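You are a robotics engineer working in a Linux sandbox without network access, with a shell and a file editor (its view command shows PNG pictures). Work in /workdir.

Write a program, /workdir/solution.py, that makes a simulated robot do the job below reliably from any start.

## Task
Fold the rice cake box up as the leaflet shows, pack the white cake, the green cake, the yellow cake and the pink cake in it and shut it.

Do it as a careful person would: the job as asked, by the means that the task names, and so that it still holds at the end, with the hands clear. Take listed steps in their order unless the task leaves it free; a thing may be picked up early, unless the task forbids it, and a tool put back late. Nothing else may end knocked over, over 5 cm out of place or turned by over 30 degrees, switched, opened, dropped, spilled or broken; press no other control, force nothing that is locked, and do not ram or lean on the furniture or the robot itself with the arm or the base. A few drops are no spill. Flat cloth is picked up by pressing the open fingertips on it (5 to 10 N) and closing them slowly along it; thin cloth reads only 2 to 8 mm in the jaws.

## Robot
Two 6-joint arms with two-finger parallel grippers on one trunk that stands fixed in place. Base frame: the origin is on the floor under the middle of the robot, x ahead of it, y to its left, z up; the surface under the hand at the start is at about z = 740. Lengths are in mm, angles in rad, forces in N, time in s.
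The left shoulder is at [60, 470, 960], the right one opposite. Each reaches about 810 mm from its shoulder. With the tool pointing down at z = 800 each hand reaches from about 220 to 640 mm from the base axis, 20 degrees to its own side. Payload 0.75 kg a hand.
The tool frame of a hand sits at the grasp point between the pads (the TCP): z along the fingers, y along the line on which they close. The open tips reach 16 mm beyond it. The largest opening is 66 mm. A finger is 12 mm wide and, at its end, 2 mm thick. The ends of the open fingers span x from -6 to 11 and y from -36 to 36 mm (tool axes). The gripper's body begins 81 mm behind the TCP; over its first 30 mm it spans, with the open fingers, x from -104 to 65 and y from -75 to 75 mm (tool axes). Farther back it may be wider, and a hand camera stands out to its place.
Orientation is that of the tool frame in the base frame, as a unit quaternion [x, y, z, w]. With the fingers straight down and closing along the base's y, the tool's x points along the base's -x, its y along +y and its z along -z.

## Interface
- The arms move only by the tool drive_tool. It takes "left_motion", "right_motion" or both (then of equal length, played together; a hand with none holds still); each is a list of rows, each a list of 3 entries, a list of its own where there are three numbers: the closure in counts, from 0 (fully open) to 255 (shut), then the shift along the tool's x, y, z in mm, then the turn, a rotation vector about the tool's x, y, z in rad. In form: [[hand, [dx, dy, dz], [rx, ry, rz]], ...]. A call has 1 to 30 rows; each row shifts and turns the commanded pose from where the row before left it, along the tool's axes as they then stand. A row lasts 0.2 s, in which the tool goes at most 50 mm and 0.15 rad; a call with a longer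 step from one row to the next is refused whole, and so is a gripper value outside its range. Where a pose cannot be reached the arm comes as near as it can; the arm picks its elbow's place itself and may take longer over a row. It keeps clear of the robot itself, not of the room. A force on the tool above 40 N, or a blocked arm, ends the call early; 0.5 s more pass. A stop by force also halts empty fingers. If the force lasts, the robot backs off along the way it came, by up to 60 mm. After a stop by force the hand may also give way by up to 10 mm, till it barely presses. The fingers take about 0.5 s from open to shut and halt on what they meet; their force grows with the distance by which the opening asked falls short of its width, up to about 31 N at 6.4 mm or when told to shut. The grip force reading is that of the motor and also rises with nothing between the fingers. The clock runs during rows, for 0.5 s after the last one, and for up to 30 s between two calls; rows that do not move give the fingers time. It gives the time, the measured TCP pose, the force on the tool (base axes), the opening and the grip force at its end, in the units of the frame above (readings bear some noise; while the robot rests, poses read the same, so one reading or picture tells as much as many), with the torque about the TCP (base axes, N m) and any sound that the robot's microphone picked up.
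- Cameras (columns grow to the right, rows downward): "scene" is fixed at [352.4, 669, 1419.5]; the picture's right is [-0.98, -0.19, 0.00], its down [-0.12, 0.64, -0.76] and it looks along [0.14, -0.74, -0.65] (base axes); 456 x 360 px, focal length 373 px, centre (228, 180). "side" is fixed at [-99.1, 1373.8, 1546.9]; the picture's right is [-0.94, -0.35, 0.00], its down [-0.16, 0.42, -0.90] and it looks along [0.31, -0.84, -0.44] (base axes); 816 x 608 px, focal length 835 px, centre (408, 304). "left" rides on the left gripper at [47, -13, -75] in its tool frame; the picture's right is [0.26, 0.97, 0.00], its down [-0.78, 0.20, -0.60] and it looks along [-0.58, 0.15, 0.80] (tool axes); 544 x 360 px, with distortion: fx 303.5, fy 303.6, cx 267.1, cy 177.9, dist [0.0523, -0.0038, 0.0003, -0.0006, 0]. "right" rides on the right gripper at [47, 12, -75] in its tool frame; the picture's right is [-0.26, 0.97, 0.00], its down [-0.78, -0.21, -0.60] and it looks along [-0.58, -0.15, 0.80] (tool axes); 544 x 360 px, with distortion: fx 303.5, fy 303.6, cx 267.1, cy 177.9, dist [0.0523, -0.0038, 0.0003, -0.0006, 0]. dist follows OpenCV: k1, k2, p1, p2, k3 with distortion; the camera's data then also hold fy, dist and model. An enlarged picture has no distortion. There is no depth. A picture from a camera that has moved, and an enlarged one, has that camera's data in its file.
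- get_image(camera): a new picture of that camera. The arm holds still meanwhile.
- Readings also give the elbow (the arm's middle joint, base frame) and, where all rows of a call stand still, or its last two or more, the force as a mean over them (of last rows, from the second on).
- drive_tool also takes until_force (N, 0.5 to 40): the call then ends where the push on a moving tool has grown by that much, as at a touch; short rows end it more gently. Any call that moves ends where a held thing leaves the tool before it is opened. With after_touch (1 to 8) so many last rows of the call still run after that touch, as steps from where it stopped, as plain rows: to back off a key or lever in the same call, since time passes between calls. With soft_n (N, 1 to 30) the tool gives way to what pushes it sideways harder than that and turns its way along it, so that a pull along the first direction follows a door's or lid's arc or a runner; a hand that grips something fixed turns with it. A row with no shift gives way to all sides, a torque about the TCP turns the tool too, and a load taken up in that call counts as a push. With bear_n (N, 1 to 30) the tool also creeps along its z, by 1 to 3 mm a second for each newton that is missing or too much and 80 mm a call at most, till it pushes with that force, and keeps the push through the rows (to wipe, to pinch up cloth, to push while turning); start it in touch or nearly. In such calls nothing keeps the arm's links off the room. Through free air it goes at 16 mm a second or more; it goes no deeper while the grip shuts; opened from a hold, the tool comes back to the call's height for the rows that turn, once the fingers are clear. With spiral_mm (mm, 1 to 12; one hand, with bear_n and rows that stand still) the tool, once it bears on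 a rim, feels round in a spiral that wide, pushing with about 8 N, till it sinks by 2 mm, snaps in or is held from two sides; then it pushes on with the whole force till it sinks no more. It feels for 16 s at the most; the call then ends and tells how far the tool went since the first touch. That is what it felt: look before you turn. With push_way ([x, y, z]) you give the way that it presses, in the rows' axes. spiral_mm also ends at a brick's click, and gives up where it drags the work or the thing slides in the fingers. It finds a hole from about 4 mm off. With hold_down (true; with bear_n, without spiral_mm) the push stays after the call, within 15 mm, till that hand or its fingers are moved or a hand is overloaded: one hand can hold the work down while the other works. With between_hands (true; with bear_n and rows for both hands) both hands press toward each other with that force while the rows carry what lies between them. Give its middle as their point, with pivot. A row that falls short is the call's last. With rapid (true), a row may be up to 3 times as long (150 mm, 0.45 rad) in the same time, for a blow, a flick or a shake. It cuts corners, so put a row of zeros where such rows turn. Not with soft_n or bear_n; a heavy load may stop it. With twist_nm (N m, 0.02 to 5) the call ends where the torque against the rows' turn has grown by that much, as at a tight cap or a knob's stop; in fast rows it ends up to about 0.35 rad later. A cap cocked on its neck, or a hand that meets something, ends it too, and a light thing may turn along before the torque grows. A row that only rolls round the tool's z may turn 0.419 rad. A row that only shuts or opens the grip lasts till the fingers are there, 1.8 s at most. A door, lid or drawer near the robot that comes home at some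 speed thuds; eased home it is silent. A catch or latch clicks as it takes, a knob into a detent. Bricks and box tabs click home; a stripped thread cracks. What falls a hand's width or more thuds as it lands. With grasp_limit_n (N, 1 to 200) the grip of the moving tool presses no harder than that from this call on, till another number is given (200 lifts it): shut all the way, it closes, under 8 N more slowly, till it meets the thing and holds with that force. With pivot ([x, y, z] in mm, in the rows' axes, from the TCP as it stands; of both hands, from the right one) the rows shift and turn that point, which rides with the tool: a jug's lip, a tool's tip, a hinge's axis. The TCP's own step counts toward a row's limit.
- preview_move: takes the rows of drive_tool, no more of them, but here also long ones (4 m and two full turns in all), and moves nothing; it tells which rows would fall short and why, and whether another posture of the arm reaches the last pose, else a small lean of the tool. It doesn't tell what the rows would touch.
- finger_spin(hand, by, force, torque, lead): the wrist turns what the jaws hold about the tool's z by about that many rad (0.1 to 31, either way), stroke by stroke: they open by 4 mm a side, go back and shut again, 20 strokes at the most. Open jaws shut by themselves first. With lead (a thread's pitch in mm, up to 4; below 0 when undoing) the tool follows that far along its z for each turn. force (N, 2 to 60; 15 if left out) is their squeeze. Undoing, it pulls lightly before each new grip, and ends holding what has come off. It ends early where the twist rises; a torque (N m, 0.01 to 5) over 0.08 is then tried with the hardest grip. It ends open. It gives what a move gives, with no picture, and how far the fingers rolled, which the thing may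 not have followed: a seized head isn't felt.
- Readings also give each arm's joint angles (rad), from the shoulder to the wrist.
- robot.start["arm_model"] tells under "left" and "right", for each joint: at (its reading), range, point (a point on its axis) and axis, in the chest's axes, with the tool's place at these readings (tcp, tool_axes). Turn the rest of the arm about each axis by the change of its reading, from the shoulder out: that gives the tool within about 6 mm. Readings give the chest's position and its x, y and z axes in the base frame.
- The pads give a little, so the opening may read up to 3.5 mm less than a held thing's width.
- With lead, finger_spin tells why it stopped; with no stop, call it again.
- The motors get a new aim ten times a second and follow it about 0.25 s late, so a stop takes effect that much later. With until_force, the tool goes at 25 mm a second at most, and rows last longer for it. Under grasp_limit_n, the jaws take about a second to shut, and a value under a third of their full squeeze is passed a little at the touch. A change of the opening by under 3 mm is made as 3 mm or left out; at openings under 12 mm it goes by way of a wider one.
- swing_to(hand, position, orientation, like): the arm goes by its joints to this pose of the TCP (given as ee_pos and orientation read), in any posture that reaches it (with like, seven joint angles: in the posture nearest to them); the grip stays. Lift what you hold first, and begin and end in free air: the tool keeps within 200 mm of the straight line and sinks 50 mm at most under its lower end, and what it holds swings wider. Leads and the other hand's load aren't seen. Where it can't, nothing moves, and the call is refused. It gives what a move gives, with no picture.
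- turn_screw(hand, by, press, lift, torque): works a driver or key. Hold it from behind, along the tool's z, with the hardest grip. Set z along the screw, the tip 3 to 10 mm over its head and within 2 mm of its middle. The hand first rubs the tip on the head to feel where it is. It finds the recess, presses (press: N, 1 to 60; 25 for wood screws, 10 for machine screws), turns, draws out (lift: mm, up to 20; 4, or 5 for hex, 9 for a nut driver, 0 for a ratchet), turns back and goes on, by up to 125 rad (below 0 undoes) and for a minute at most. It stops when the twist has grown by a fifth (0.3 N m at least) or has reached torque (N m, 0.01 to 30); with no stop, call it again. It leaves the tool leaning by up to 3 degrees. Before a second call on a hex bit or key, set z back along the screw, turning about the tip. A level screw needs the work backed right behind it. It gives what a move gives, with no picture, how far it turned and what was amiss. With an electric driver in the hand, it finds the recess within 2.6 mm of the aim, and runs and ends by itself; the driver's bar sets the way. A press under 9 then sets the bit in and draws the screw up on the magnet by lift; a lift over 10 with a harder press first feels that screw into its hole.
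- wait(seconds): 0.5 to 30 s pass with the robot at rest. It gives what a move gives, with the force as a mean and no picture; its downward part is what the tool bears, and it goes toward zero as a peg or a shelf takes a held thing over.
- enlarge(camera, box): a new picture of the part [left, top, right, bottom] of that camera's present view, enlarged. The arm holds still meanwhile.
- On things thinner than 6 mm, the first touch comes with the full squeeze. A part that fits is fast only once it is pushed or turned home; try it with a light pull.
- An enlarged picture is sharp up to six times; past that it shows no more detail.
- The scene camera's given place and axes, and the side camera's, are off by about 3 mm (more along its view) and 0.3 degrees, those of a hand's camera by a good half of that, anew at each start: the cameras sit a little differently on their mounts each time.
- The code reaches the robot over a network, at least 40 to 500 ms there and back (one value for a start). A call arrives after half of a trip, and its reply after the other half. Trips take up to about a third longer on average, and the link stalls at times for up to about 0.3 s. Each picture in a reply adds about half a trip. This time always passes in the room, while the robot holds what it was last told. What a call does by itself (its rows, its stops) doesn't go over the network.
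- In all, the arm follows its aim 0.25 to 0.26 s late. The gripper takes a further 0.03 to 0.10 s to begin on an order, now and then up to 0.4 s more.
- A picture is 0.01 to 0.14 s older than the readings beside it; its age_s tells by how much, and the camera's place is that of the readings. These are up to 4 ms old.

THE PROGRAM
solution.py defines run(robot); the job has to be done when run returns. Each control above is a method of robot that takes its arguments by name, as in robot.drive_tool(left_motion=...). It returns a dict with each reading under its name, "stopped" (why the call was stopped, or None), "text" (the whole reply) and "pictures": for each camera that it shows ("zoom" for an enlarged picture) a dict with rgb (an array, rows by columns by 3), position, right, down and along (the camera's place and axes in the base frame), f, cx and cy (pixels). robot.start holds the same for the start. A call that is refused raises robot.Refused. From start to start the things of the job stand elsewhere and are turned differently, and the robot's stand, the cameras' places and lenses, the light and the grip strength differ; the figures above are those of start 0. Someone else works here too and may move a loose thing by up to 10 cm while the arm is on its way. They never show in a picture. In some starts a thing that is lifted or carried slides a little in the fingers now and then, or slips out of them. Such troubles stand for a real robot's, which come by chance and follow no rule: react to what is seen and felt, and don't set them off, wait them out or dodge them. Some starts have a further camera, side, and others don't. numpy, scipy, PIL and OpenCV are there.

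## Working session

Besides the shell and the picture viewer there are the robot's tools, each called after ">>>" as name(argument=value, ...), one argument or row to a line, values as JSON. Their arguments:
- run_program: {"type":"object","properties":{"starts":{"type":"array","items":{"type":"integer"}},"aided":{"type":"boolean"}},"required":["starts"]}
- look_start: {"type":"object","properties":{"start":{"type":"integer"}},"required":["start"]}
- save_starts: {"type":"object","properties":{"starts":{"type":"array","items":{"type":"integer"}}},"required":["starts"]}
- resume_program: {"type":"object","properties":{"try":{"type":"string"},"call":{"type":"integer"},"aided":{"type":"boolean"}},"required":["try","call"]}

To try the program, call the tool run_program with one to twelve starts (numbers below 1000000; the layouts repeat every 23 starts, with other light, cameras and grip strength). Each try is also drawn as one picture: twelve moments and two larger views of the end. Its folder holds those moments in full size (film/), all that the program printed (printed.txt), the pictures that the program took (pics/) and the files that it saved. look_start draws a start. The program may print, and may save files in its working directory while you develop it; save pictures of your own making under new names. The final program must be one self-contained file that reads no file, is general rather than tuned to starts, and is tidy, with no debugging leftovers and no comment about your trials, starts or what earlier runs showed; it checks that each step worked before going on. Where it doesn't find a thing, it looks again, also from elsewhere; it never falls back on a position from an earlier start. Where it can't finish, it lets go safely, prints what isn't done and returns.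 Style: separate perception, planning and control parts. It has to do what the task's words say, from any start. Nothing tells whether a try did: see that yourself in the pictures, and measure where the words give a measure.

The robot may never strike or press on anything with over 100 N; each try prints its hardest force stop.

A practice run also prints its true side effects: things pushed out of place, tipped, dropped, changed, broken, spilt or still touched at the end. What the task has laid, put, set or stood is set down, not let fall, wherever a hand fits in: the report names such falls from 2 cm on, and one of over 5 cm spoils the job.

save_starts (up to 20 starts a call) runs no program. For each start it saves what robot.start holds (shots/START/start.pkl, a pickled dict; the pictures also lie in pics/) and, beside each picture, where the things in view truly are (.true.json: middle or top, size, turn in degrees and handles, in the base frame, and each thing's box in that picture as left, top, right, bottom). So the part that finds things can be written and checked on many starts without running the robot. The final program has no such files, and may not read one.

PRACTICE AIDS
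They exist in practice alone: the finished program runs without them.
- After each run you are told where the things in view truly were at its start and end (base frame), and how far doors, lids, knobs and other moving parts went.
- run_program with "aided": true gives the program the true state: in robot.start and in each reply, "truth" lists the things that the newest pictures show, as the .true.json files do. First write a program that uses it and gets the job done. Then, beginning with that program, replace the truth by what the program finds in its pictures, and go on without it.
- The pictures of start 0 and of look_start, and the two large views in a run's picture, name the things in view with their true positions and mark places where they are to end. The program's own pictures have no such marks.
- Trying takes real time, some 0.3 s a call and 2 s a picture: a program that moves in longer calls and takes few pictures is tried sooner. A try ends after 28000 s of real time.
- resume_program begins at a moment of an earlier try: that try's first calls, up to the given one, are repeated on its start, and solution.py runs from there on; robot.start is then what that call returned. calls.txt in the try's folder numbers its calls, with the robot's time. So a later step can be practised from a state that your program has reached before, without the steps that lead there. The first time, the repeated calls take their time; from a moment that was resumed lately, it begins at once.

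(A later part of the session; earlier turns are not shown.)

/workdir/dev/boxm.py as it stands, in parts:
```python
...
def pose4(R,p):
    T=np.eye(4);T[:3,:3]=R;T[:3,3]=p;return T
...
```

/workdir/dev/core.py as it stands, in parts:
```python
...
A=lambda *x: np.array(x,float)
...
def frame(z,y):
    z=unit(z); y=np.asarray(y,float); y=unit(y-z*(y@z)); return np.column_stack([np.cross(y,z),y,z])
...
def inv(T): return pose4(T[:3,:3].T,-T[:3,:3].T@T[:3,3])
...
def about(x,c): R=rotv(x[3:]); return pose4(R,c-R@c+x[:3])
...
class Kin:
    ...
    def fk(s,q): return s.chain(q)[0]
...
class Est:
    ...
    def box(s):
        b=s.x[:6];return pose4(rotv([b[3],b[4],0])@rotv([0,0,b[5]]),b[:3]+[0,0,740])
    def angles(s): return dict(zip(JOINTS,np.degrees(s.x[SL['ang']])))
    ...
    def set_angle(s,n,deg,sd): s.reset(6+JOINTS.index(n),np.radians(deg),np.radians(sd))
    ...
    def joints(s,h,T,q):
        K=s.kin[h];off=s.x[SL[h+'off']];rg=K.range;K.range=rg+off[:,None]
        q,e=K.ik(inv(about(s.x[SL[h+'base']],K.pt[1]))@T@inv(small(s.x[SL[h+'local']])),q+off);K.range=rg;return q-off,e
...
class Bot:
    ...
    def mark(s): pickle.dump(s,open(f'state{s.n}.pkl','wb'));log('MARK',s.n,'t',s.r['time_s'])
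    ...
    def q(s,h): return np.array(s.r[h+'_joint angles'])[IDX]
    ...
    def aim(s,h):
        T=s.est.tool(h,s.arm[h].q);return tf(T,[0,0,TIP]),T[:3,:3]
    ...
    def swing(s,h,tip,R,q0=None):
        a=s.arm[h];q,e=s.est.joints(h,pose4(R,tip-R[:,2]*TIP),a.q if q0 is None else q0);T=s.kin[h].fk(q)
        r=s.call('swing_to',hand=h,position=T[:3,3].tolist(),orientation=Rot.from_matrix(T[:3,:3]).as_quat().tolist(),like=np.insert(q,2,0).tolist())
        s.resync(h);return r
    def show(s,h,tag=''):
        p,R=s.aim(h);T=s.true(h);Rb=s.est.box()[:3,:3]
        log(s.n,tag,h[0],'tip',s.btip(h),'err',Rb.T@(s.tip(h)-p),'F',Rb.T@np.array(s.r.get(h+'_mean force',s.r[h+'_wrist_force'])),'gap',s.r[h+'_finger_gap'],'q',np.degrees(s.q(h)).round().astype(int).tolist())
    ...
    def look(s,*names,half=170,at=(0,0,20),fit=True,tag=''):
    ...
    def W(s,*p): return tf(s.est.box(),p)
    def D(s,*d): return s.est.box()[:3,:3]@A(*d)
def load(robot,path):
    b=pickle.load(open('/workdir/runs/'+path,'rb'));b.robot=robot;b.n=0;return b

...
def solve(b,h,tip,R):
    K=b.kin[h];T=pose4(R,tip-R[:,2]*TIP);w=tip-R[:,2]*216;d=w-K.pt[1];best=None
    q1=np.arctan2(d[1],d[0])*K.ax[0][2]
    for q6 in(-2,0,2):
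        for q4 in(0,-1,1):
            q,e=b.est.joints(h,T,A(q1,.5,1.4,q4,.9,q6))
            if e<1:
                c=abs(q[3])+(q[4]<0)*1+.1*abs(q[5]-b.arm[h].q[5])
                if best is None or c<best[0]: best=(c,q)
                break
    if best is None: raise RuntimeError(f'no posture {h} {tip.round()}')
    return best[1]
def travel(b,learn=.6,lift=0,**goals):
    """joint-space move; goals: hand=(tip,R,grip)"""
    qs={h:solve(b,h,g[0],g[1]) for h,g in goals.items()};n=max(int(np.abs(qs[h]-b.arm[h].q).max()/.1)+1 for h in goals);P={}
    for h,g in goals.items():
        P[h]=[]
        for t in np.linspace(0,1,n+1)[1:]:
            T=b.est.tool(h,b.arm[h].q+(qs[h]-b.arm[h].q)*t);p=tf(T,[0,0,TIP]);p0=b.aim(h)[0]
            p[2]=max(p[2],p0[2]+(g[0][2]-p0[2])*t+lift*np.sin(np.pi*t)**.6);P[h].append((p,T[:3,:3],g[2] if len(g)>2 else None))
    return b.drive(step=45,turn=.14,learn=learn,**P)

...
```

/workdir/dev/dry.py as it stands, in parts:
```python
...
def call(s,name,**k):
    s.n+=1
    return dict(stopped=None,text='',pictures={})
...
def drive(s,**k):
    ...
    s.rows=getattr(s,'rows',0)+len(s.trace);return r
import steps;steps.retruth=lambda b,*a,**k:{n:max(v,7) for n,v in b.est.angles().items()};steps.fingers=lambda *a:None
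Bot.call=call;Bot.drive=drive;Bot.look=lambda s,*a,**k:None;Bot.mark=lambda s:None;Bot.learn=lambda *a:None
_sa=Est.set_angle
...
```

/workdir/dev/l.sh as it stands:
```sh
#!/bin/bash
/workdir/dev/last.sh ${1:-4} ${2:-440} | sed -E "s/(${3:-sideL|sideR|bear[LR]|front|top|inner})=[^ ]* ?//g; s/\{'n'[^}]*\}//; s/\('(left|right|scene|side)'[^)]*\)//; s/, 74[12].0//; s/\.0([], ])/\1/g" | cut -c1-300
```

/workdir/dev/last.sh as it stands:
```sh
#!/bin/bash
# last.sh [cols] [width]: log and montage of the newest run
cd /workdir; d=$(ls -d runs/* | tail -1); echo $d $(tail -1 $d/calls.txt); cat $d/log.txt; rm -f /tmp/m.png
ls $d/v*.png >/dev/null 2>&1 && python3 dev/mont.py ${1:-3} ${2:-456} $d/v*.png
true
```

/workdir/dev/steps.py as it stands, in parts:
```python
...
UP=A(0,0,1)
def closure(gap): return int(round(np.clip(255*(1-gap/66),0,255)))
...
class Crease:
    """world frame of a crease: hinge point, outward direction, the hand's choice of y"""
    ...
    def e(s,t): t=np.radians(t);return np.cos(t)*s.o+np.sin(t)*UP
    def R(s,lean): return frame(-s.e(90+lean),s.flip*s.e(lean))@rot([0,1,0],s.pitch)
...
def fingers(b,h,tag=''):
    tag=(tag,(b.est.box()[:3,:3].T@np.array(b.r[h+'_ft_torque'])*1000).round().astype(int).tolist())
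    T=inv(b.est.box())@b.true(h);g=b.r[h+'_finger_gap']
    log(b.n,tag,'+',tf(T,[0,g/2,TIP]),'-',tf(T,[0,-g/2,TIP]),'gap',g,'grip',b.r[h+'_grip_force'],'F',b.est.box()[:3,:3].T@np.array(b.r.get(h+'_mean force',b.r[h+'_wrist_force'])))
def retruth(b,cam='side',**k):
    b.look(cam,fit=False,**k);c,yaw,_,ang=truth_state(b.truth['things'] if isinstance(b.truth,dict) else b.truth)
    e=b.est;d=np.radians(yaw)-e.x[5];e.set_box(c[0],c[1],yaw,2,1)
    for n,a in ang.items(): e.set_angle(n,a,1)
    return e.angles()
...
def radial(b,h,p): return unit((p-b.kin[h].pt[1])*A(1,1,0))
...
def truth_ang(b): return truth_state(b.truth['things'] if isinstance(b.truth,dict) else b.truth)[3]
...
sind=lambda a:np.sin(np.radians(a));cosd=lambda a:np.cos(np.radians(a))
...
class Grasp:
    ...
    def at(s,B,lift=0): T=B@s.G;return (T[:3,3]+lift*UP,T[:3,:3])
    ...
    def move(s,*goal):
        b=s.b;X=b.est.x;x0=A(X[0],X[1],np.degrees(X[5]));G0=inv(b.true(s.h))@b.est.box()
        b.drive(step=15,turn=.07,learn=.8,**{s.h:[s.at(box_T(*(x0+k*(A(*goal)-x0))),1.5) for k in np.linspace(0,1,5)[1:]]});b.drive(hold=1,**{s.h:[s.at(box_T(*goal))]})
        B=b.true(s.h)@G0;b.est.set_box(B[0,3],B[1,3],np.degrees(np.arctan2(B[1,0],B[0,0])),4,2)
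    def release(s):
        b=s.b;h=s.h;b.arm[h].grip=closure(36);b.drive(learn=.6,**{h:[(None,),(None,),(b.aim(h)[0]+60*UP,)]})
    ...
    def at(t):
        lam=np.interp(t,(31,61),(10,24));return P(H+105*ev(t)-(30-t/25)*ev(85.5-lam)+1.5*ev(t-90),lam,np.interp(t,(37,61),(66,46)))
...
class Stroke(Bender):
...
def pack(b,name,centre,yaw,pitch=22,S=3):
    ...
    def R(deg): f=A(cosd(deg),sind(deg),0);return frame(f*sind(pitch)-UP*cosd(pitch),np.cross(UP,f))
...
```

View /tmp/m.png

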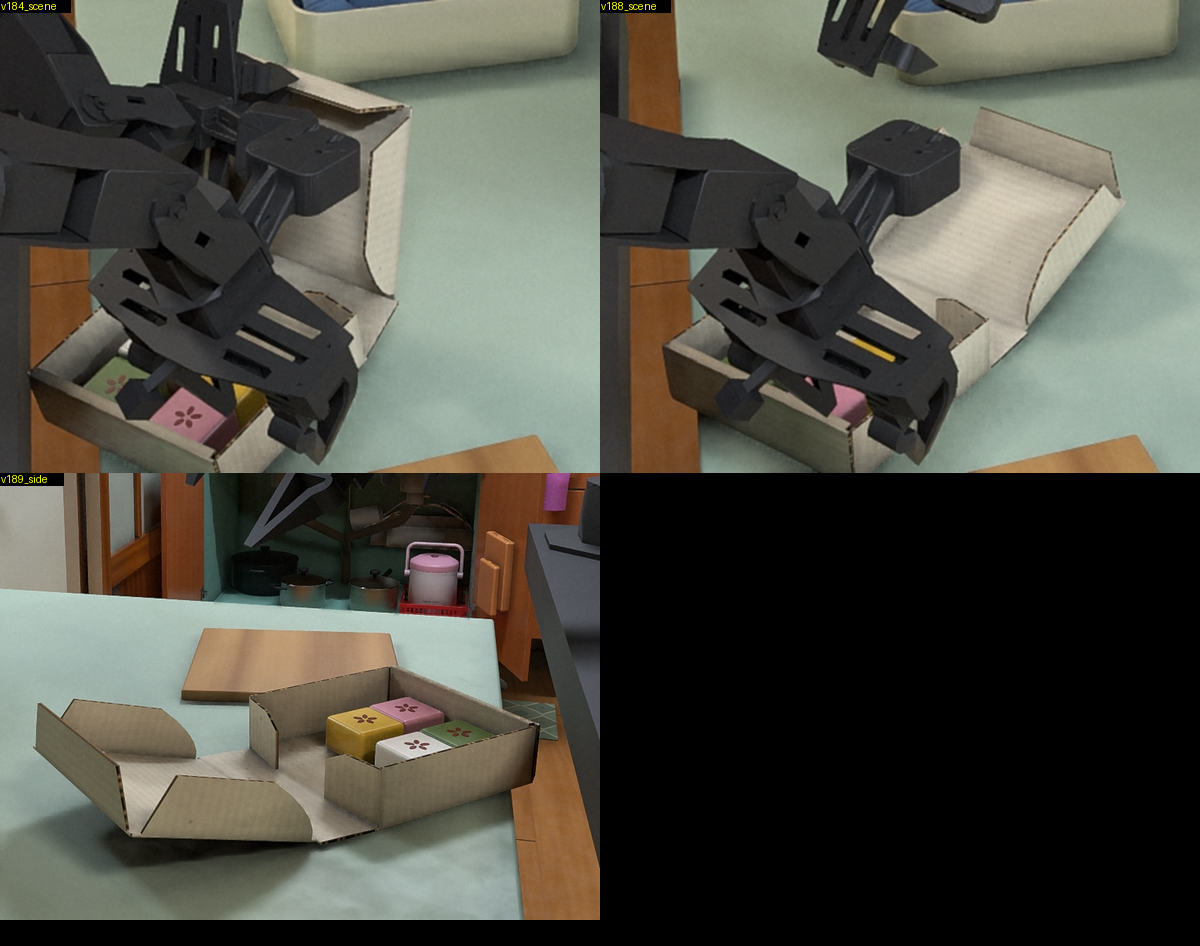

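View /workdir/start0/pics/000_side.png

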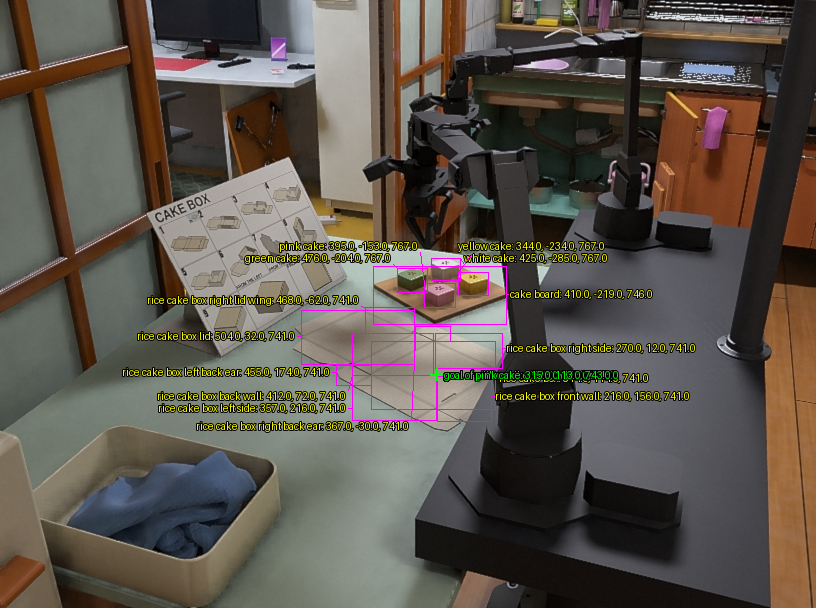

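```bash
cd /workdir; grep -n "TRUE" runs/050_start1/log.txt | tail -9 | sed -E "s/\{'n'[^}]*\}//" | cut -c1-330
cp solution.py dev/old_sol050.py
cat > solution.py <<'E'
import time
def run(robot):
    t=time.time()
    for i in range(12):
        robot.drive_tool(left_motion=[[0,[0,2,0],[0,0,0]]]*10+[[0,[0,-2,0],[0,0,0]]]*10)
    print('wall',round(t%10000),round(time.time()%10000))
E
```

```text
43:140  TRUE [344.0, 84.0, 741.0] 43.0 0 front=90 top=79 inner=100 flap=72 sideR=89 bearL=83 bearR=80 wingL=91
45:146  TRUE [344.0, 84.0, 741.0] 43.0 0 front=90 top=79 inner=100 flap=72 sideL=90 sideR=89 bearL=83 bearR=80 wingL=91
48:153  TRUE [344.0, 84.0, 741.0] 43.0 0 front=90 top=79 flap=72 sideL=90 sideR=89 bearL=83 wingL=91
50:159  TRUE [344.0, 84.0, 741.0] 43.0 0 front=90 top=79 inner=100 sideL=90 sideR=89 bearL=83 bearR=80 wingL=91
53:166  TRUE [344.0, 84.0, 741.0] 43.0 0 front=90 top=79 inner=100 flap=72 sideR=89 bearL=83 bearR=80 wingL=91
55:172  TRUE [344.0, 84.0, 741.0] 43.0 0 front=90 top=79 inner=100 sideL=90 sideR=89 bearL=83 bearR=80 wingL=91
58:178  TRUE [344.0, 84.0, 741.0] 43.0 0 top=79 flap=72 sideL=90 bearL=83 wingL=91 wingR=92
61:184  TRUE [302.0, 31.0, 756.0] 44.0 10 back=21 lid=48 flap=86 sideL=90 sideR=89 bearL=83 bearR=80 wingL=91 wingR=92
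62:189  TRUE [323.0, 53.0, 741.0] 44.0 0 back=3 lid=14 flap=72 sideL=90 sideR=89 bearL=83 bearR=80 wingL=91 wingR=92
```

>>> run_program(
  starts=[1,2,3,4],
)

```text
start 1: the program ran to its end; ended at 58 s after 12 calls; force stops 0; side effects: none; picture: runs/051_start1/film.png
truly, at the start (base frame, mm): rice cake box middle [379.0, 185.0, 741.0], turned -81.0 degrees; white cake middle [490.0, -224.0, 767.0], turned 96.0 degrees; rice cake box inside top [380.0, 185.0, 743.0], turned -81.0 degrees; green cake middle [477.0, -129.0, 767.0], turned 104.0 degrees; yellow cake middle [395.0, -237.0, 767.0], turned 92.0 degrees; pink cake middle [381.0, -142.0, 767.0], turned 100.0 degrees; cake board middle [436.0, -183.0, 746.0], turned 98.0 degrees; rice cake box right front ear middle [290.0, 59.0, 741.0], turned to -0.0 degrees (shut 90.0, open 0.0); rice cake box wall top middle [246.0, 164.0, 741.0], turned to -0.0 degrees (shut 90.0, open 0.0); rice cake box front wall middle [274.0, 169.0, 741.0], turned to -0.0 degrees (shut 90.0, open 0.0); rice cake box inner wall middle [219.0, 160.0, 741.0], turned to -0.0 degrees (shut 90.0, open 0.0); rice cake box right side middle [396.0, 75.0, 741.0], turned to 0.0 degrees (shut 90.0, open 0.0); rice cake box left front ear middle [255.0, 278.0, 741.0], turned to -0.0 degrees (shut 90.0, open 0.0); rice cake box left side middle [362.0, 295.0, 741.0], turned to 0.0 degrees (shut 90.0, open 0.0); rice cake box right back ear middle [500.0, 92.0, 741.0], turned to 0.0 degrees (shut 90.0, open 0.0); rice cake box back wall middle [484.0, 202.0, 741.0], turned to -0.0 degrees (shut 90.0, open 0.0)
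truly, at the end (base frame, mm): rice cake box middle [379.0, 185.0, 741.0], turned -81.0 degrees; white cake middle [490.0, -224.0, 767.0], turned 96.0 degrees; rice cake box inside top [380.0, 185.0, 743.0], turned -81.0 degrees; green cake middle [477.0, -129.0, 767.0], turned 104.0 degrees; yellow cake middle [395.0, -237.0, 767.0], turned 92.0 degrees; pink cake middle [381.0, -142.0, 767.0], turned 100.0 degrees; cake board middle [436.0, -183.0, 746.0], turned 98.0 degrees; rice cake box right front ear middle [290.0, 59.0, 741.0], turned to -0.0 degrees (shut 90.0, open 0.0); rice cake box wall top middle [246.0, 164.0, 741.0], turned to -0.0 degrees (shut 90.0, open 0.0); rice cake box front wall middle [274.0, 169.0, 741.0], turned to -0.0 degrees (shut 90.0, open 0.0); rice cake box inner wall middle [219.0, 160.0, 741.0], turned to -0.0 degrees (shut 90.0, open 0.0); rice cake box right side middle [396.0, 75.0, 741.0], turned to 0.0 degrees (shut 90.0, open 0.0); rice cake box left front ear middle [255.0, 278.0, 741.0], turned to -0.0 degrees (shut 90.0, open 0.0); rice cake box left side middle [362.0, 295.0, 741.0], turned to 0.0 degrees (shut 90.0, open 0.0); rice cake box right back ear middle [500.0, 92.0, 741.0], turned to 0.0 degrees (shut 90.0, open 0.0); rice cake box back wall middle [484.0, 202.0, 741.0], turned to -0.0 degrees (shut 90.0, open 0.0)
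truly, parts that move: rice cake box right front ear turns from 90 (shut) to 0 (open) degrees: -0 at the start, -0 to -0 on the way, -0 at the end; rice cake box wall top turns from 90 (shut) to 0 (open) degrees: -0 at the start, -0 to -0 on the way, -0 at the end; rice cake box front wall turns from 90 (shut) to 0 (open) degrees: -0 at the start, -0 to -0 on the way, -0 at the end; rice cake box inner wall turns from 90 (shut) to 0 (open) degrees: -0 at the start, -0 to -0 on the way, -0 at the end; rice cake box right side turns from 90 (shut) to 0 (open) degrees: 0 at the start, 0 to 0 on the way, 0 at the end; rice cake box left front ear turns from 90 (shut) to 0 (open) degrees: -0 at the start, -0 to -0 on the way, -0 at the end; rice cake box left side turns from 90 (shut) to 0 (open) degrees: 0 at the start, 0 to 0 on the way, 0 at the end; rice cake box right back ear turns from 90 (shut) to 0 (open) degrees: 0 at the start, 0 to 0 on the way, 0 at the end
wall 1479 1526

start 2: the program ran to its end; ended at 55 s after 12 calls; force stops 0; side effects: none; picture: runs/051_start2/film.png
truly, at the start (base frame, mm): rice cake box middle [321.0, 238.0, 741.0], turned -89.0 degrees; white cake middle [445.0, -125.0, 767.0], turned 112.0 degrees; rice cake box inside top [323.0, 238.0, 743.0], turned -89.0 degrees; green cake middle [406.0, -37.0, 767.0], turned 120.0 degrees; yellow cake middle [357.0, -164.0, 767.0], turned 108.0 degrees; pink cake middle [318.0, -76.0, 767.0], turned 116.0 degrees; rice cake box back wall middle [427.0, 241.0, 741.0], turned to -0.0 degrees (shut 90.0, open 0.0); rice cake box left back ear middle [424.0, 352.0, 741.0], turned to 0.0 degrees (shut 90.0, open 0.0); rice cake box left side middle [318.0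, 350.0, 741.0], turned to 0.0 degrees (shut 90.0, open 0.0); rice cake box lid middle [528.0, 243.0, 741.0], turned to 0.0 degrees (shut 90.0, open 0.0); rice cake box right back ear middle [429.0, 130.0, 741.0], turned to 0.0 degrees (shut 90.0, open 0.0); rice cake box left lid wing middle [529.0, 344.0, 741.0], turned to 0.0 degrees (shut 90.0, open 0.0); rice cake box right side middle [324.0, 127.0, 741.0], turned to 0.0 degrees (shut 90.0, open 0.0); rice cake box right lid wing middle [534.0, 143.0, 741.0], turned to 0.0 degrees (shut 90.0, open 0.0); rice cake box front wall middle [215.0, 236.0, 741.0], turned to -0.0 degrees (shut 90.0, open 0.0); cake board middle [381.0, -101.0, 746.0], turned 114.0 degrees
truly, at the end (base frame, mm): rice cake box middle [321.0, 238.0, 741.0], turned -89.0 degrees; white cake middle [445.0, -125.0, 767.0], turned 112.0 degrees; rice cake box inside top [323.0, 238.0, 743.0], turned -89.0 degrees; green cake middle [406.0, -37.0, 767.0], turned 120.0 degrees; yellow cake middle [357.0, -164.0, 767.0], turned 108.0 degrees; pink cake middle [318.0, -76.0, 767.0], turned 116.0 degrees; rice cake box back wall middle [427.0, 241.0, 741.0], turned to -0.0 degrees (shut 90.0, open 0.0); rice cake box left back ear middle [424.0, 352.0, 741.0], turned to 0.0 degrees (shut 90.0, open 0.0); rice cake box left side middle [318.0, 350.0, 741.0], turned to 0.0 degrees (shut 90.0, open 0.0); rice cake box lid middle [528.0, 243.0, 741.0], turned to 0.0 degrees (shut 90.0, open 0.0); rice cake box right back ear middle [429.0, 130.0, 741.0], turned to 0.0 degrees (shut 90.0, open 0.0); rice cake box left lid wing middle [529.0, 344.0, 741.0], turned to 0.0 degrees (shut 90.0, open 0.0); rice cake box right side middle [324.0, 127.0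, 741.0], turned to 0.0 degrees (shut 90.0, open 0.0); rice cake box right lid wing middle [534.0, 143.0, 741.0], turned to 0.0 degrees (shut 90.0, open 0.0); rice cake box front wall middle [215.0, 236.0, 741.0], turned to -0.0 degrees (shut 90.0, open 0.0); cake board middle [381.0, -101.0, 746.0], turned 114.0 degrees
truly, parts that move: rice cake box back wall turns from 90 (shut) to 0 (open) degrees: -0 at the start, -0 to -0 on the way, -0 at the end; rice cake box left back ear turns from 90 (shut) to 0 (open) degrees: 0 at the start, 0 to 0 on the way, 0 at the end; rice cake box left side turns from 90 (shut) to 0 (open) degrees: 0 at the start, 0 to 0 on the way, 0 at the end; rice cake box lid turns from 90 (shut) to 0 (open) degrees: 0 at the start, 0 to 0 on the way, 0 at the end; rice cake box right back ear turns from 90 (shut) to 0 (open) degrees: 0 at the start, 0 to 0 on the way, 0 at the end; rice cake box left lid wing turns from 90 (shut) to 0 (open) degrees: 0 at the start, 0 to 0 on the way, 0 at the end; rice cake box right side turns from 90 (shut) to 0 (open) degrees: 0 at the start, 0 to 0 on the way, 0 at the end; rice cake box right lid wing turns from 90 (shut) to 0 (open) degrees: 0 at the start, 0 to 0 on the way, 0 at the end
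wall 1477 1519

start 3: the program ran to its end; ended at 57 s after 12 calls; force stops 0; side effects: none; picture: runs/051_start3/film.png
truly, at the start (base frame, mm): rice cake box middle [291.0, 102.0, 741.0], turned -108.0 degrees; white cake middle [434.0, -360.0, 767.0], turned 62.0 degrees; rice cake box inside top [292.0, 101.0, 743.0], turned -108.0 degrees; green cake middle [476.0, -274.0, 767.0], turned 70.0 degrees; yellow cake middle [348.0, -318.0, 767.0], turned 58.0 degrees; pink cake middle [390.0, -232.0, 767.0], turned 66.0 degrees; rice cake box right side middle [256.0, -4.0, 741.0], turned to 0.0 degrees (shut 90.0, open 0.0); rice cake box right back ear middle [356.0, -36.0, 741.0], turned to 0.0 degrees (shut 90.0, open 0.0); rice cake box back wall middle [392.0, 69.0, 741.0], turned to -0.0 degrees (shut 90.0, open 0.0); rice cake box right front ear middle [154.0, 30.0, 741.0], turned to -0.0 degrees (shut 90.0, open 0.0); rice cake box right lid wing middle [459.0, -60.0, 741.0], turned to 0.0 degrees (shut 90.0, open 0.0); rice cake box front wall middle [190.0, 135.0, 741.0], turned to -0.0 degrees (shut 90.0, open 0.0); rice cake box wall top middle [163.0, 144.0, 741.0], turned to -0.0 degrees (shut 90.0, open 0.0); rice cake box lid middle [487.0, 37.0, 741.0], turned to 0.0 degrees (shut 90.0, open 0.0); cake board middle [412.0, -296.0, 746.0], turned 64.0 degrees; rice cake box inner wall middle [137.0, 153.0, 741.0], turned to -0.0 degrees (shut 90.0, open 0.0)
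truly, at the end (base frame, mm): rice cake box middle [291.0, 102.0, 741.0], turned -108.0 degrees; white cake middle [434.0, -360.0, 767.0], turned 62.0 degrees; rice cake box inside top [292.0, 101.0, 743.0], turned -108.0 degrees; green cake middle [476.0, -274.0, 767.0], turned 70.0 degrees; yellow cake middle [348.0, -318.0, 767.0], turned 58.0 degrees; pink cake middle [390.0, -232.0, 767.0], turned 66.0 degrees; rice cake box right side middle [256.0, -4.0, 741.0], turned to 0.0 degrees (shut 90.0, open 0.0); rice cake box right back ear middle [356.0, -36.0, 741.0], turned to 0.0 degrees (shut 90.0, open 0.0); rice cake box back wall middle [392.0, 69.0, 741.0], turned to -0.0 degrees (shut 90.0, open 0.0); rice cake box right front ear middle [154.0, 30.0, 741.0], turned to -0.0 degrees (shut 90.0, open 0.0); rice cake box right lid wing middle [459.0, -60.0, 741.0], turned to 0.0 degrees (shut 90.0, open 0.0); rice cake box front wall middle [190.0, 135.0, 741.0], turned to -0.0 degrees (shut 90.0, open 0.0); rice cake box wall top middle [163.0, 144.0, 741.0], turned to -0.0 degrees (shut 90.0, open 0.0); rice cake box lid middle [487.0, 37.0, 741.0], turned to 0.0 degrees (shut 90.0, open 0.0); cake board middle [412.0, -296.0, 746.0], turned 64.0 degrees; rice cake box inner wall middle [137.0, 153.0, 741.0], turned to -0.0 degrees (shut 90.0, open 0.0)
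truly, parts that move: rice cake box right side turns from 90 (shut) to 0 (open) degrees: 0 at the start, 0 to 0 on the way, 0 at the end; rice cake box right back ear turns from 90 (shut) to 0 (open) degrees: 0 at the start, 0 to 0 on the way, 0 at the end; rice cake box back wall turns from 90 (shut) to 0 (open) degrees: -0 at the start, -0 to -0 on the way, -0 at the end; rice cake box right front ear turns from 90 (shut) to 0 (open) degrees: -0 at the start, -0 to -0 on the way, -0 at the end; rice cake box right lid wing turns from 90 (shut) to 0 (open) degrees: 0 at the start, 0 to 0 on the way, 0 at the end; rice cake box front wall turns from 90 (shut) to 0 (open) degrees: -0 at the start, -0 to -0 on the way, -0 at the end; rice cake box wall top turns from 90 (shut) to 0 (open) degrees: -0 at the start, -0 to -0 on the way, -0 at the end; rice cake box lid turns from 90 (shut) to 0 (open) degrees: 0 at the start, 0 to 0 on the way, 0 at the end
wall 1478 1522

start 4: the program ran to its end; ended at 57 s after 12 calls; force stops 0; side effects: none; picture: runs/051_start4/film.png
truly, at the start (base frame, mm): rice cake box middle [440.0, 220.0, 741.0], turned -33.0 degrees; white cake middle [457.0, -176.0, 767.0], turned 87.0 degrees; rice cake box inside top [441.0, 222.0, 743.0], turned -33.0 degrees; green cake middle [458.0, -80.0, 767.0], turned 95.0 degrees; yellow cake middle [361.0, -175.0, 767.0], turned 83.0 degrees; pink cake middle [362.0, -79.0, 767.0], turned 91.0 degrees; cake board middle [410.0, -128.0, 746.0], turned 89.0 degrees; rice cake box wall top middle [367.0, 108.0, 741.0], turned to -0.0 degrees (shut 90.0, open 0.0); rice cake box inner wall middle [352.0, 85.0, 741.0], turned to -0.0 degrees (shut 90.0, open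 0.0); rice cake box front wall middle [382.0, 131.0, 741.0], turned to -0.0 degrees (shut 90.0, open 0.0); rice cake box left front ear middle [288.0, 191.0, 741.0], turned to -0.0 degrees (shut 90.0, open 0.0); rice cake box right front ear middle [475.0, 70.0, 741.0], turned to -0.0 degrees (shut 90.0, open 0.0); rice cake box left side middle [347.0, 281.0, 741.0], turned to 0.0 degrees (shut 90.0, open 0.0); rice cake box right side middle [533.0, 160.0, 741.0], turned to 0.0 degrees (shut 90.0, open 0.0); rice cake box back wall middle [498.0, 310.0, 741.0], turned to -0.0 degrees (shut 90.0, open 0.0); rice cake box left back ear middle [405.0, 369.0, 741.0], turned to 0.0 degrees (shut 90.0, open 0.0)
truly, at the end (base frame, mm): rice cake box middle [440.0, 220.0, 741.0], turned -33.0 degrees; white cake middle [457.0, -176.0, 767.0], turned 87.0 degrees; rice cake box inside top [441.0, 222.0, 743.0], turned -33.0 degrees; green cake middle [458.0, -80.0, 767.0], turned 95.0 degrees; yellow cake middle [361.0, -175.0, 767.0], turned 83.0 degrees; pink cake middle [362.0, -79.0, 767.0], turned 91.0 degrees; cake board middle [410.0, -128.0, 746.0], turned 89.0 degrees; rice cake box wall top middle [367.0, 108.0, 741.0], turned to -0.0 degrees (shut 90.0, open 0.0); rice cake box inner wall middle [352.0, 85.0, 741.0], turned to -0.0 degrees (shut 90.0, open 0.0); rice cake box front wall middle [382.0, 131.0, 741.0], turned to -0.0 degrees (shut 90.0, open 0.0); rice cake box left front ear middle [288.0, 191.0, 741.0], turned to -0.0 degrees (shut 90.0, open 0.0); rice cake box left side middle [347.0, 281.0, 741.0], turned to 0.0 degrees (shut 90.0, open 0.0); rice cake box right front ear middle [475.0, 70.0, 741.0], turned to -0.0 degrees (shut 90.0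, open 0.0); rice cake box right side middle [533.0, 160.0, 741.0], turned to 0.0 degrees (shut 90.0, open 0.0); rice cake box back wall middle [498.0, 310.0, 741.0], turned to -0.0 degrees (shut 90.0, open 0.0); rice cake box left back ear middle [405.0, 369.0, 741.0], turned to 0.0 degrees (shut 90.0, open 0.0)
truly, parts that move: rice cake box wall top turns from 90 (shut) to 0 (open) degrees: -0 at the start, -0 to -0 on the way, -0 at the end; rice cake box inner wall turns from 90 (shut) to 0 (open) degrees: -0 at the start, -0 to -0 on the way, -0 at the end; rice cake box front wall turns from 90 (shut) to 0 (open) degrees: -0 at the start, -0 to -0 on the way, -0 at the end; rice cake box left front ear turns from 90 (shut) to 0 (open) degrees: -0 at the start, -0 to -0 on the way, -0 at the end; rice cake box right front ear turns from 90 (shut) to 0 (open) degrees: -0 at the start, -0 to -0 on the way, -0 at the end; rice cake box left side turns from 90 (shut) to 0 (open) degrees: 0 at the start, 0 to 0 on the way, 0 at the end; rice cake box right side turns from 90 (shut) to 0 (open) degrees: 0 at the start, 0 to 0 on the way, 0 at the end; rice cake box back wall turns from 90 (shut) to 0 (open) degrees: -0 at the start, -0 to -0 on the way, -0 at the end
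wall 1476 1520
```

```bash
cd /workdir; cat >> dev/steps.py <<'E'
class FrontGrasp(Grasp):
    def __init__(s,b,v=10,h='left'):
        s.b=b;s.h=h;c=Crease(b,(-78.3,v),(-1,0),49.3);c.flip=1 if np.cross(radial(b,h,c.H),c.o)[2]>0 else -1;R=c.R(0)
        travel(b,lift=15,**{h:(c.H+85*UP,R,closure(44))});b.drive(learn=.8,**{h:[(c.H+60*UP,)]});b.drive(step=15,learn=.6,**{h:[(c.H+26*UP,)]})
        b.arm[h].grip=255;b.drive(hold=2,grasp_limit_n=200,**{h:[(None,)]});fingers(b,h,'pinched')
        s.G=inv(b.est.box())@pose4(R,c.H+26*UP)
    def tipped(s,deg):
        B=s.b.est.box()@about(A(0,0,0,0,np.radians(max(deg-92,0)),0),A(81.5+49.2*0+49.2,0,0))@about(A(0,0,0,0,np.radians(min(deg,92)),0),A(81.5,0,1.5))
        return s.at(B)
    def tip_back(s,top=97,N=4):
        b,h=s.b,s.h;P=lambda a,n:(*s.tipped(a),None,-n*UP)
        b.drive(turn=.12,hold=1,**{h:[P(a,N) for a in np.linspace(0,45,7)[1:]]});b.look('scene',half=200,at=(60,0,60),fit=False)
        b.drive(turn=.12,hold=1,**{h:[P(a,N) for a in np.linspace(45,top,9)[1:]]});b.show(h,'tipped');b.look('scene',half=200,at=(60,0,60),fit=False)
        b.drive(turn=.149,hold=1,**{h:[P(a,N*a/top) for a in np.linspace(top,0,13)[1:]]})
def lid_point(back,lid,r,out=1.5):
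    t=back+lid;return A(81.5+49.2*cosd(back)+r*cosd(t)+out*sind(t),1.5+49.2*sind(back)+r*sind(t)-out*cosd(t))
def flap_point(lid,f,d):
    t=90+lid+f;return lid_point(90,lid,152.8,0)+A(d*cosd(t)+1.5*sind(t),d*sind(t)-1.5*cosd(t))
def shut(b,p=50,gamma=25,pr=40):
    n=b.D(-sind(p),0,cosd(p));z=b.D(-cosd(p),0,-sind(p))*cosd(gamma)-b.D(0,1,0)*sind(gamma);RL=frame(z,-n)
    L=lambda q,g=66,F=0:(b.W(q[0],0,q[1])-n*g/2,RL,closure(g),-F*UP)
    RR=frame(b.D(cosd(pr),0,-sind(pr)),b.D(0,1,0));Rr=lambda q,F=0:(b.W(q[0],0,q[1]),RR,0,-F*UP)
    see=lambda *c:b.look(*c,half=190,at=(20,0,70),fit=False)
    corner=lambda t:lid_point(t,0,152.8)-28*A(cosd(p+24),sind(p+24));t0=b.est.angles()['back']
    travel(b,lift=20,left=L(corner(t0)+A(35,90))[:3],right=Rr((-110,100))[:3])
    b.drive(learn=.8,left=[L(corner(t0)+A(25,0))],right=[Rr((-100,30))]);b.drive(learn=.5,step=10,right=[Rr((-87,30))]);see('scene')
    b.drive(step=18,left=[L(corner(t)) for t in np.linspace(t0,75,4)]+[L(lid_point(*a)) for a in((68,27,115),(76,39,90))]);see('side')
    b.drive(step=10,hold=1,left=[L(lid_point(*a)) for a in((86,49,65),(90,57,56),(90,62,54))]);fingers(b,'left');see('side','right')
    b.mark();lid=truth_ang(b).get('lid',62);f=truth_ang(b).get('flap',72)
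    b.drive(step=15,learn=.6,right=[Rr((-105,35)),Rr(flap_point(lid,f,25)+A(-30,0)),Rr(flap_point(lid,f,25)+A(-8,6))]);see('side')
    b.drive(step=6,hold=1,right=[Rr(flap_point(lid+k*4,f+k*(110-f),25)) for k in(0,.5,1)]);fingers(b,'right');see('side')
    b.drive(step=5,hold=1,right=[Rr(flap_point(l,a,d)) for l,a,d in((72,108,24),(79,103,17))],left=[L(lid_point(90,l,r)) for l,r in((70,52),(78,50))]);fingers(b,'right');see('side')
    b.drive(step=5,hold=1,right=[Rr((-85,66)),Rr((-100,75))],left=[L(lid_point(90,l,r),66,1) for l,r in((82,50),(84,50))]);see('side')
    b.drive(step=15,learn=.6,right=[Rr((-80,100)),Rr((-50,85))]);b.drive(step=6,hold=1,right=[Rr((-50,55),2)]);fingers(b,'right');see('side')
    b.drive(step=15,left=[L(lid_point(90,84,50)+A(25,25)),L(lid_point(90,84,50)+A(100,120))]);b.drive(step=15,right=[Rr((-55,80)),Rr((-120,150))]);see('scene','side')
    b.call('wait',seconds=20);see('side')
E
cat > solution.py <<'E'
import sys; sys.path.insert(0,'/workdir/dev')
from steps import *
def run(robot):
    b=load(robot,'050_start1/state123.pkl');e=b.est;h='left'
    see=lambda:retruth(b,'scene',half=230,at=(60,0,40))
    G=FrontGrasp(b);G.tip_back();G.move(360,100,60);G.release();e.set_angle('back',46,8)
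    travel(b,lift=40,left=(A(330,400,1000),b.aim(h)[1],0));see();b.mark()
    for n,c,y in(('white',(490,-224),96),('green',(477,-129),104),('yellow',(395,-237),92),('pink',(381,-142),100)): pack(b,n,c,y,pitch=30)
    travel(b,right=(A(330,-200,930),b.aim('right')[1],0));see();b.mark()
    shut(b)
E
sed -i 's/^import steps;/import steps;steps.truth_ang=lambda b:{};/' dev/dry.py; python3 dev/dry.py 2>&1 | tail -20
```

```text
WARN 53 travel 298 right {'stand': 50, 'table': 105, 'arm': 372} q5min 0.0 [  64.   24.  117. -163.    9.  166.]
Traceback (most recent call last):
  File "/workdir/dev/dry.py", line 21, in <module>
    runpy.run_path('/workdir/solution.py')['run'](None)
    ~~~~~~~~~~~~~~~~~~~~~~~~~~~~~~~~~~~~~~~~~~~~~^^^^^^
  File "/workdir/solution.py", line 10, in run
    shut(b)
    ~~~~^^^
  File "/workdir/dev/steps.py", line 447, in shut
    b.drive(learn=.8,left=[L(corner(t0)+A(25,0))],right=[Rr((-100,30))]);b.drive(learn=.5,step=10,right=[Rr((-87,30))]);see('scene')
    ~~~~~~~^^^^^^^^^^^^^^^^^^^^^^^^^^^^^^^^^^^^^^^^^^^^^^^^^^^^^^^^^^^^^
  File "/workdir/dev/dry.py", line 10, in drive
    s.trace=[];r=old(s,**k)
                 ~~~^^^^^^^
  File "/workdir/dev/core.py", line 190, in drive
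    if e>3: raise RuntimeError(f'unreachable {h} {T[:3,3].round()} {e:.0f} {np.degrees(qn).round()}')
            ^^^^^^^^^^^^^^^^^^^^^^^^^^^^^^^^^^^^^^^^^^^^^^^^^^^^^^^^^^^^^^^^^^^^^^^^^^^^^^^^^^^^^^^^^
RuntimeError: unreachable right [304.   3. 780.] 3 [  64.   36.  114. -171.   18.  173.]
```

```bash
cd /workdir; python3 - <<'E'
s=open('dev/core.py').read()
s=s.replace("""        for q4 in(0,-1,1):
            q,e=b.est.joints(h,T,A(q1,.5,1.4,q4,.9,q6))
            if e<1:
                c=abs(q[3])+(q[4]<0)*1+.1*abs(q[5]-b.arm[h].q[5])
                if best is None or c<best[0]: best=(c,q)
                break""","""        for q4,q5 in((0,.9),(-1,.9),(1,.9),(0,-.5)):
            q,e=b.est.joints(h,T,A(q1,.5,1.4,q4,q5,q6))
            if e<1:
                c=abs(q[3])+(q[4]<0)*1+.1*abs(q[5]-b.arm[h].q[5])
                if best is None or c<best[0]: best=(c,q)
                if abs(q[3])<2: break""")
s=s.replace("""    qs={h:solve(b,h,g[0],g[1]) for h,g in goals.items()};n=""","""    qs={h:solve(b,h,g[0],g[1]) for h,g in goals.items()}
    for h,g in goals.items():
        if qs[h][4]*b.arm[h].q[4]<0: b.swing(h,g[0],g[1],qs[h])
    n=""")
open('dev/core.py','w').write(s)
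s=open('dev/dry.py').read()
s=s.replace("Bot.call=call;","""def swing(s,h,tip,R,q0=None): s.arm[h].q=q0;s.arm[h].cmd=s.kin[h].fk(q0);print('swing',h,np.degrees(q0).round())
Bot.swing=swing;Bot.call=call;""")
open('dev/dry.py','w').write(s)
E
sed -i 's/def shut(b,p=50,gamma=25,pr=40)/def shut(b,p=50,gamma=25,pr=30)/' dev/steps.py; python3 dev/dry.py 2>&1 | tail -8
```

```text
swing right [ 65.  26. 122.   8. -28.  -5.]
WARN 54 shut 447 right {'stand': 5, 'table': 22, 'arm': 354} q5min 31.0 [ 65.  39. 117.   6. -37.  -3.]
WARN 55 shut 447 right {'stand': 9, 'table': 22, 'arm': 341} q5min 35.0 [ 64.  40. 114.   6. -35.  -3.]
WARN 58 shut 451 right {'stand': 4, 'table': 24, 'arm': 122} q5min 23.0 [ 64.  27. 115.   9. -23.  -6.]
 dry ok
```

```bash
cd /workdir; sed -i 's/Rr((-100,30))/Rr((-98,38))/; s/Rr((-87,30))/Rr((-87,36))/; s/Rr((-105,35))/Rr((-98,50))/' dev/steps.py; sed -i 's/G.move(360,100,60)/G.move(368,95,60)/' solution.py; python3 dev/dry.py 2>&1 | tail -8
```

```text
swing right [ 63.  26. 122.   5. -28.  -3.]
 dry ok
```

>>> resume_program(
  try="050_start1",
  call=510,
  aided=true,
)

```text
start 1: the program ran to its end; ended at 1080 s after 95 calls; force stops 3, the hardest at 44 N; side effects: shorts basket was pushed out of place; picture: runs/052_start1/film.png
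truly, at the start (base frame, mm): rice cake box middle [379.0, 185.0, 741.0], turned -81.0 degrees; white cake middle [490.0, -224.0, 767.0], turned 96.0 degrees; rice cake box inside top [380.0, 185.0, 743.0], turned -81.0 degrees; green cake middle [477.0, -129.0, 767.0], turned 104.0 degrees; yellow cake middle [395.0, -237.0, 767.0], turned 92.0 degrees; pink cake middle [381.0, -142.0, 767.0], turned 100.0 degrees; cake board middle [436.0, -183.0, 746.0], turned 98.0 degrees; rice cake box right front ear middle [290.0, 59.0, 741.0], turned to -0.0 degrees (shut 90.0, open 0.0); rice cake box wall top middle [246.0, 164.0, 741.0], turned to -0.0 degrees (shut 90.0, open 0.0); rice cake box front wall middle [274.0, 169.0, 741.0], turned to -0.0 degrees (shut 90.0, open 0.0); rice cake box inner wall middle [219.0, 160.0, 741.0], turned to -0.0 degrees (shut 90.0, open 0.0); rice cake box right side middle [396.0, 75.0, 741.0], turned to 0.0 degrees (shut 90.0, open 0.0); rice cake box left front ear middle [255.0, 278.0, 741.0], turned to -0.0 degrees (shut 90.0, open 0.0); rice cake box left side middle [362.0, 295.0, 741.0], turned to 0.0 degrees (shut 90.0, open 0.0); rice cake box right back ear middle [500.0, 92.0, 741.0], turned to 0.0 degrees (shut 90.0, open 0.0); rice cake box back wall middle [484.0, 202.0, 741.0], turned to -0.0 degrees (shut 90.0, open 0.0)
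truly, at the end (base frame, mm): rice cake box middle [347.0, 19.0, 741.0], turned -28.0 degrees; white cake middle [331.0, 59.0, 758.0], turned 152.0 degrees; rice cake box inside top [348.0, 20.0, 743.0], turned -28.0 degrees; green cake middle [302.0, 11.0, 758.0], turned 150.0 degrees; yellow cake middle [389.0, 28.0, 758.0], turned 62.0 degrees; pink cake middle [362.0, -21.0, 758.0], turned 154.0 degrees; rice cake box lid flap middle [453.0, 217.0, 879.0], turned to 72.6 degrees (shut 90.0, open 0.0); rice cake box wall top middle [310.0, -50.0, 791.0], turned to 77.9 degrees (shut 90.0, open 0.0); rice cake box lid middle [433.0, 180.0, 806.0], turned to 37.2 degrees (shut 90.0, open 0.0); rice cake box inner wall middle [312.0, -47.0, 768.0], turned to 101.1 degrees (shut 90.0, open 0.0); rice cake box left lid wing middle [355.0, 208.0, 821.0], turned to 91.0 degrees (shut 90.0, open 0.0); rice cake box front wall middle [309.0, -53.0, 766.0], turned to 89.5 degrees (shut 90.0, open 0.0); rice cake box right lid wing middle [499.0, 132.0, 821.0], turned to 91.9 degrees (shut 90.0, open 0.0); rice cake box right front ear middle [362.0, -77.0, 767.0], turned to 89.6 degrees (shut 90.0, open 0.0); rice cake box left side middle [271.0, 60.0, 766.0], turned to 89.4 degrees (shut 90.0, open 0.0); rice cake box right side middle [424.0, -22.0, 766.0], turned to 88.6 degrees (shut 90.0, open 0.0)
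truly, parts that move: rice cake box right front ear turns from 90 (shut) to 0 (open) degrees: -0 at the start, -0 to 89.6 on the way, 89.6 at the end; rice cake box wall top turns from 90 (shut) to 0 (open) degrees: -0 at the start, -0 to 80.2 on the way, 77.9 at the end; rice cake box front wall turns from 90 (shut) to 0 (open) degrees: -0 at the start, -0 to 90.5 on the way, 89.5 at the end; rice cake box inner wall turns from 90 (shut) to 0 (open) degrees: -0 at the start, -0 to 102.8 on the way, 101.1 at the end; rice cake box right side turns from 90 (shut) to 0 (open) degrees: 0 at the start, 0 to 88.8 on the way, 88.6 at the end; rice cake box left front ear turns from 90 (shut) to 0 (open) degrees: -0 at the start, -0 to -0 on the way, -0 at the end; rice cake box left side turns from 90 (shut) to 0 (open) degrees: 0 at the start, 0 to 90.5 on the way, 89.4 at the end; rice cake box right back ear turns from 90 (shut) to 0 (open) degrees: 0 at the start, 0 to 89.5 on the way, 80.4 at the end
```

```bash
cd /workdir; dev/l.sh 4 440 'side[LR]|front|top|inner|wing[LR]|fear[LR]' | grep -v "^gap\|placed" | cut -c1-200
```

```text
runs/052_start1 605 1079.7 s enlarge
4 ('pinched', [88, -66, -130]) + [-72, 12.6, 23.4] - [-80.4, 12.6, 23.4] gap 8.4 grip 33.3 F [2.3, 7.3, 1.3]
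6  TRUE [378, 108, 805] 41 38 back=23 lid=15 bearL=83 bearR=80
7 tipped l tip [132.7, 8.7, 164.5] err [5.6, -1.3, 3.3] F [-3.7, 4.3, 10.6] gap 9 q [13, 65, 54, 81, 122, -31]
8  TRUE [429, 157, 824] 41 89 back=89 lid=3 bearL=90 bearR=90 
14  TRUE [375, 88] 61 0 lid=2 flap=72 bearL=84 
MARK 14 t 928.5
17  TRUE [375, 88] 61 0 lid=2 flap=72 bearL=84 
white gap 49.8 5.4
23  TRUE [375, 88] 61 0 back=30 lid=2 bearL=84 bearR=83 
30  TRUE [374, 89] 60 0 lid=2 flap=72 bearR=83 
green gap 49.8 3.7
36  TRUE [374, 89] 60 0 back=30 lid=2 bearL=84 bearR=83 
43  TRUE [373, 88] 60 0 lid=2 flap=72 bearL=84 
yellow gap 47.9 3.6
49  TRUE [373, 88] 60 0 back=30 lid=2 bearL=84 bearR=83 
56  TRUE [373, 88] 60 0 lid=2 flap=72 bearR=83 
pink gap 49.8 3.6
62  TRUE [373, 88] 60 0 back=30 lid=2 bearL=84 bearR=83 
68  TRUE [373, 88] 60 0 lid=2 flap=72 bearL=84 
MARK 68 t 1018.9
73  TRUE [373, 88] 60 0 lid=2 flap=72 bearL=84 
75  TRUE [374, 79] 60 1 back=33 lid=42 flap=86 bearL=84 
STOP 76 stopped in row 6 (left hand): the force on the tool passed its limit at 44 N (the readings are from after the stop); the commanded pose is now the measured one
76 ('', [297, -94, -120]) + [144.3, -13.5, 73.7] - [92.7, -16.2, 114.6] gap 65.9 grip 0 F [1.5, 1, 1.6]
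78  TRUE [379, 74] 61 0 back=0 lid=74 flap=86 bearL=84 bearR=80 
MARK 78 t 1033.9
80  TRUE [379, 74] 61 0 back=0 lid=74 flap=86 bearL=84 bearR=80 
81 ('', [-56, 37, -10]) + [-68.1, 31.7, 55.3] - [-67.6, -34, 55.8] gap 65.7 grip 0.1 F [-4.7, 0.2, 3.4]
82  TRUE [379, 74] 61 0 back=0 lid=74 flap=86 bearL=84 
STOP 83 stopped in row 12 (left hand): the force on the tool passed its limit at 40 N (the readings are from after the stop); the commanded pose is now the measured one
83 ('', [30, 29, 0]) + [-67.4, 30.8, 64.9] - [-67.3, -34.9, 65.2] gap 65.7 grip 0.1 F [-0.7, 0.9, 0.7]
84  TRUE [377, 60] 61 0 back=-0 lid=73 flap=89 bearR=80 
STOP 85 stopped in row 10 (left hand): the force on the tool passed its limit at 40 N (the readings are from after the stop); the commanded pose is now the measured one
86  TRUE [378, 57] 61 0 back=-0 lid=72 flap=93 bearR=80 
88 ('', [-34, 119, -20]) + [-50.7, 31, 52.4] - [-51, -34.7, 52.2] gap 65.7 grip 0.2 F [-5, 1.2, 3.5]
89  TRUE [378, 57] 61 0 back=0 lid=71 flap=91 bearR=80 
93  TRUE [347, 19] 62 0 lid=37 flap=73 
95  TRUE [347, 19] 62 0 lid=37 flap=73 
```

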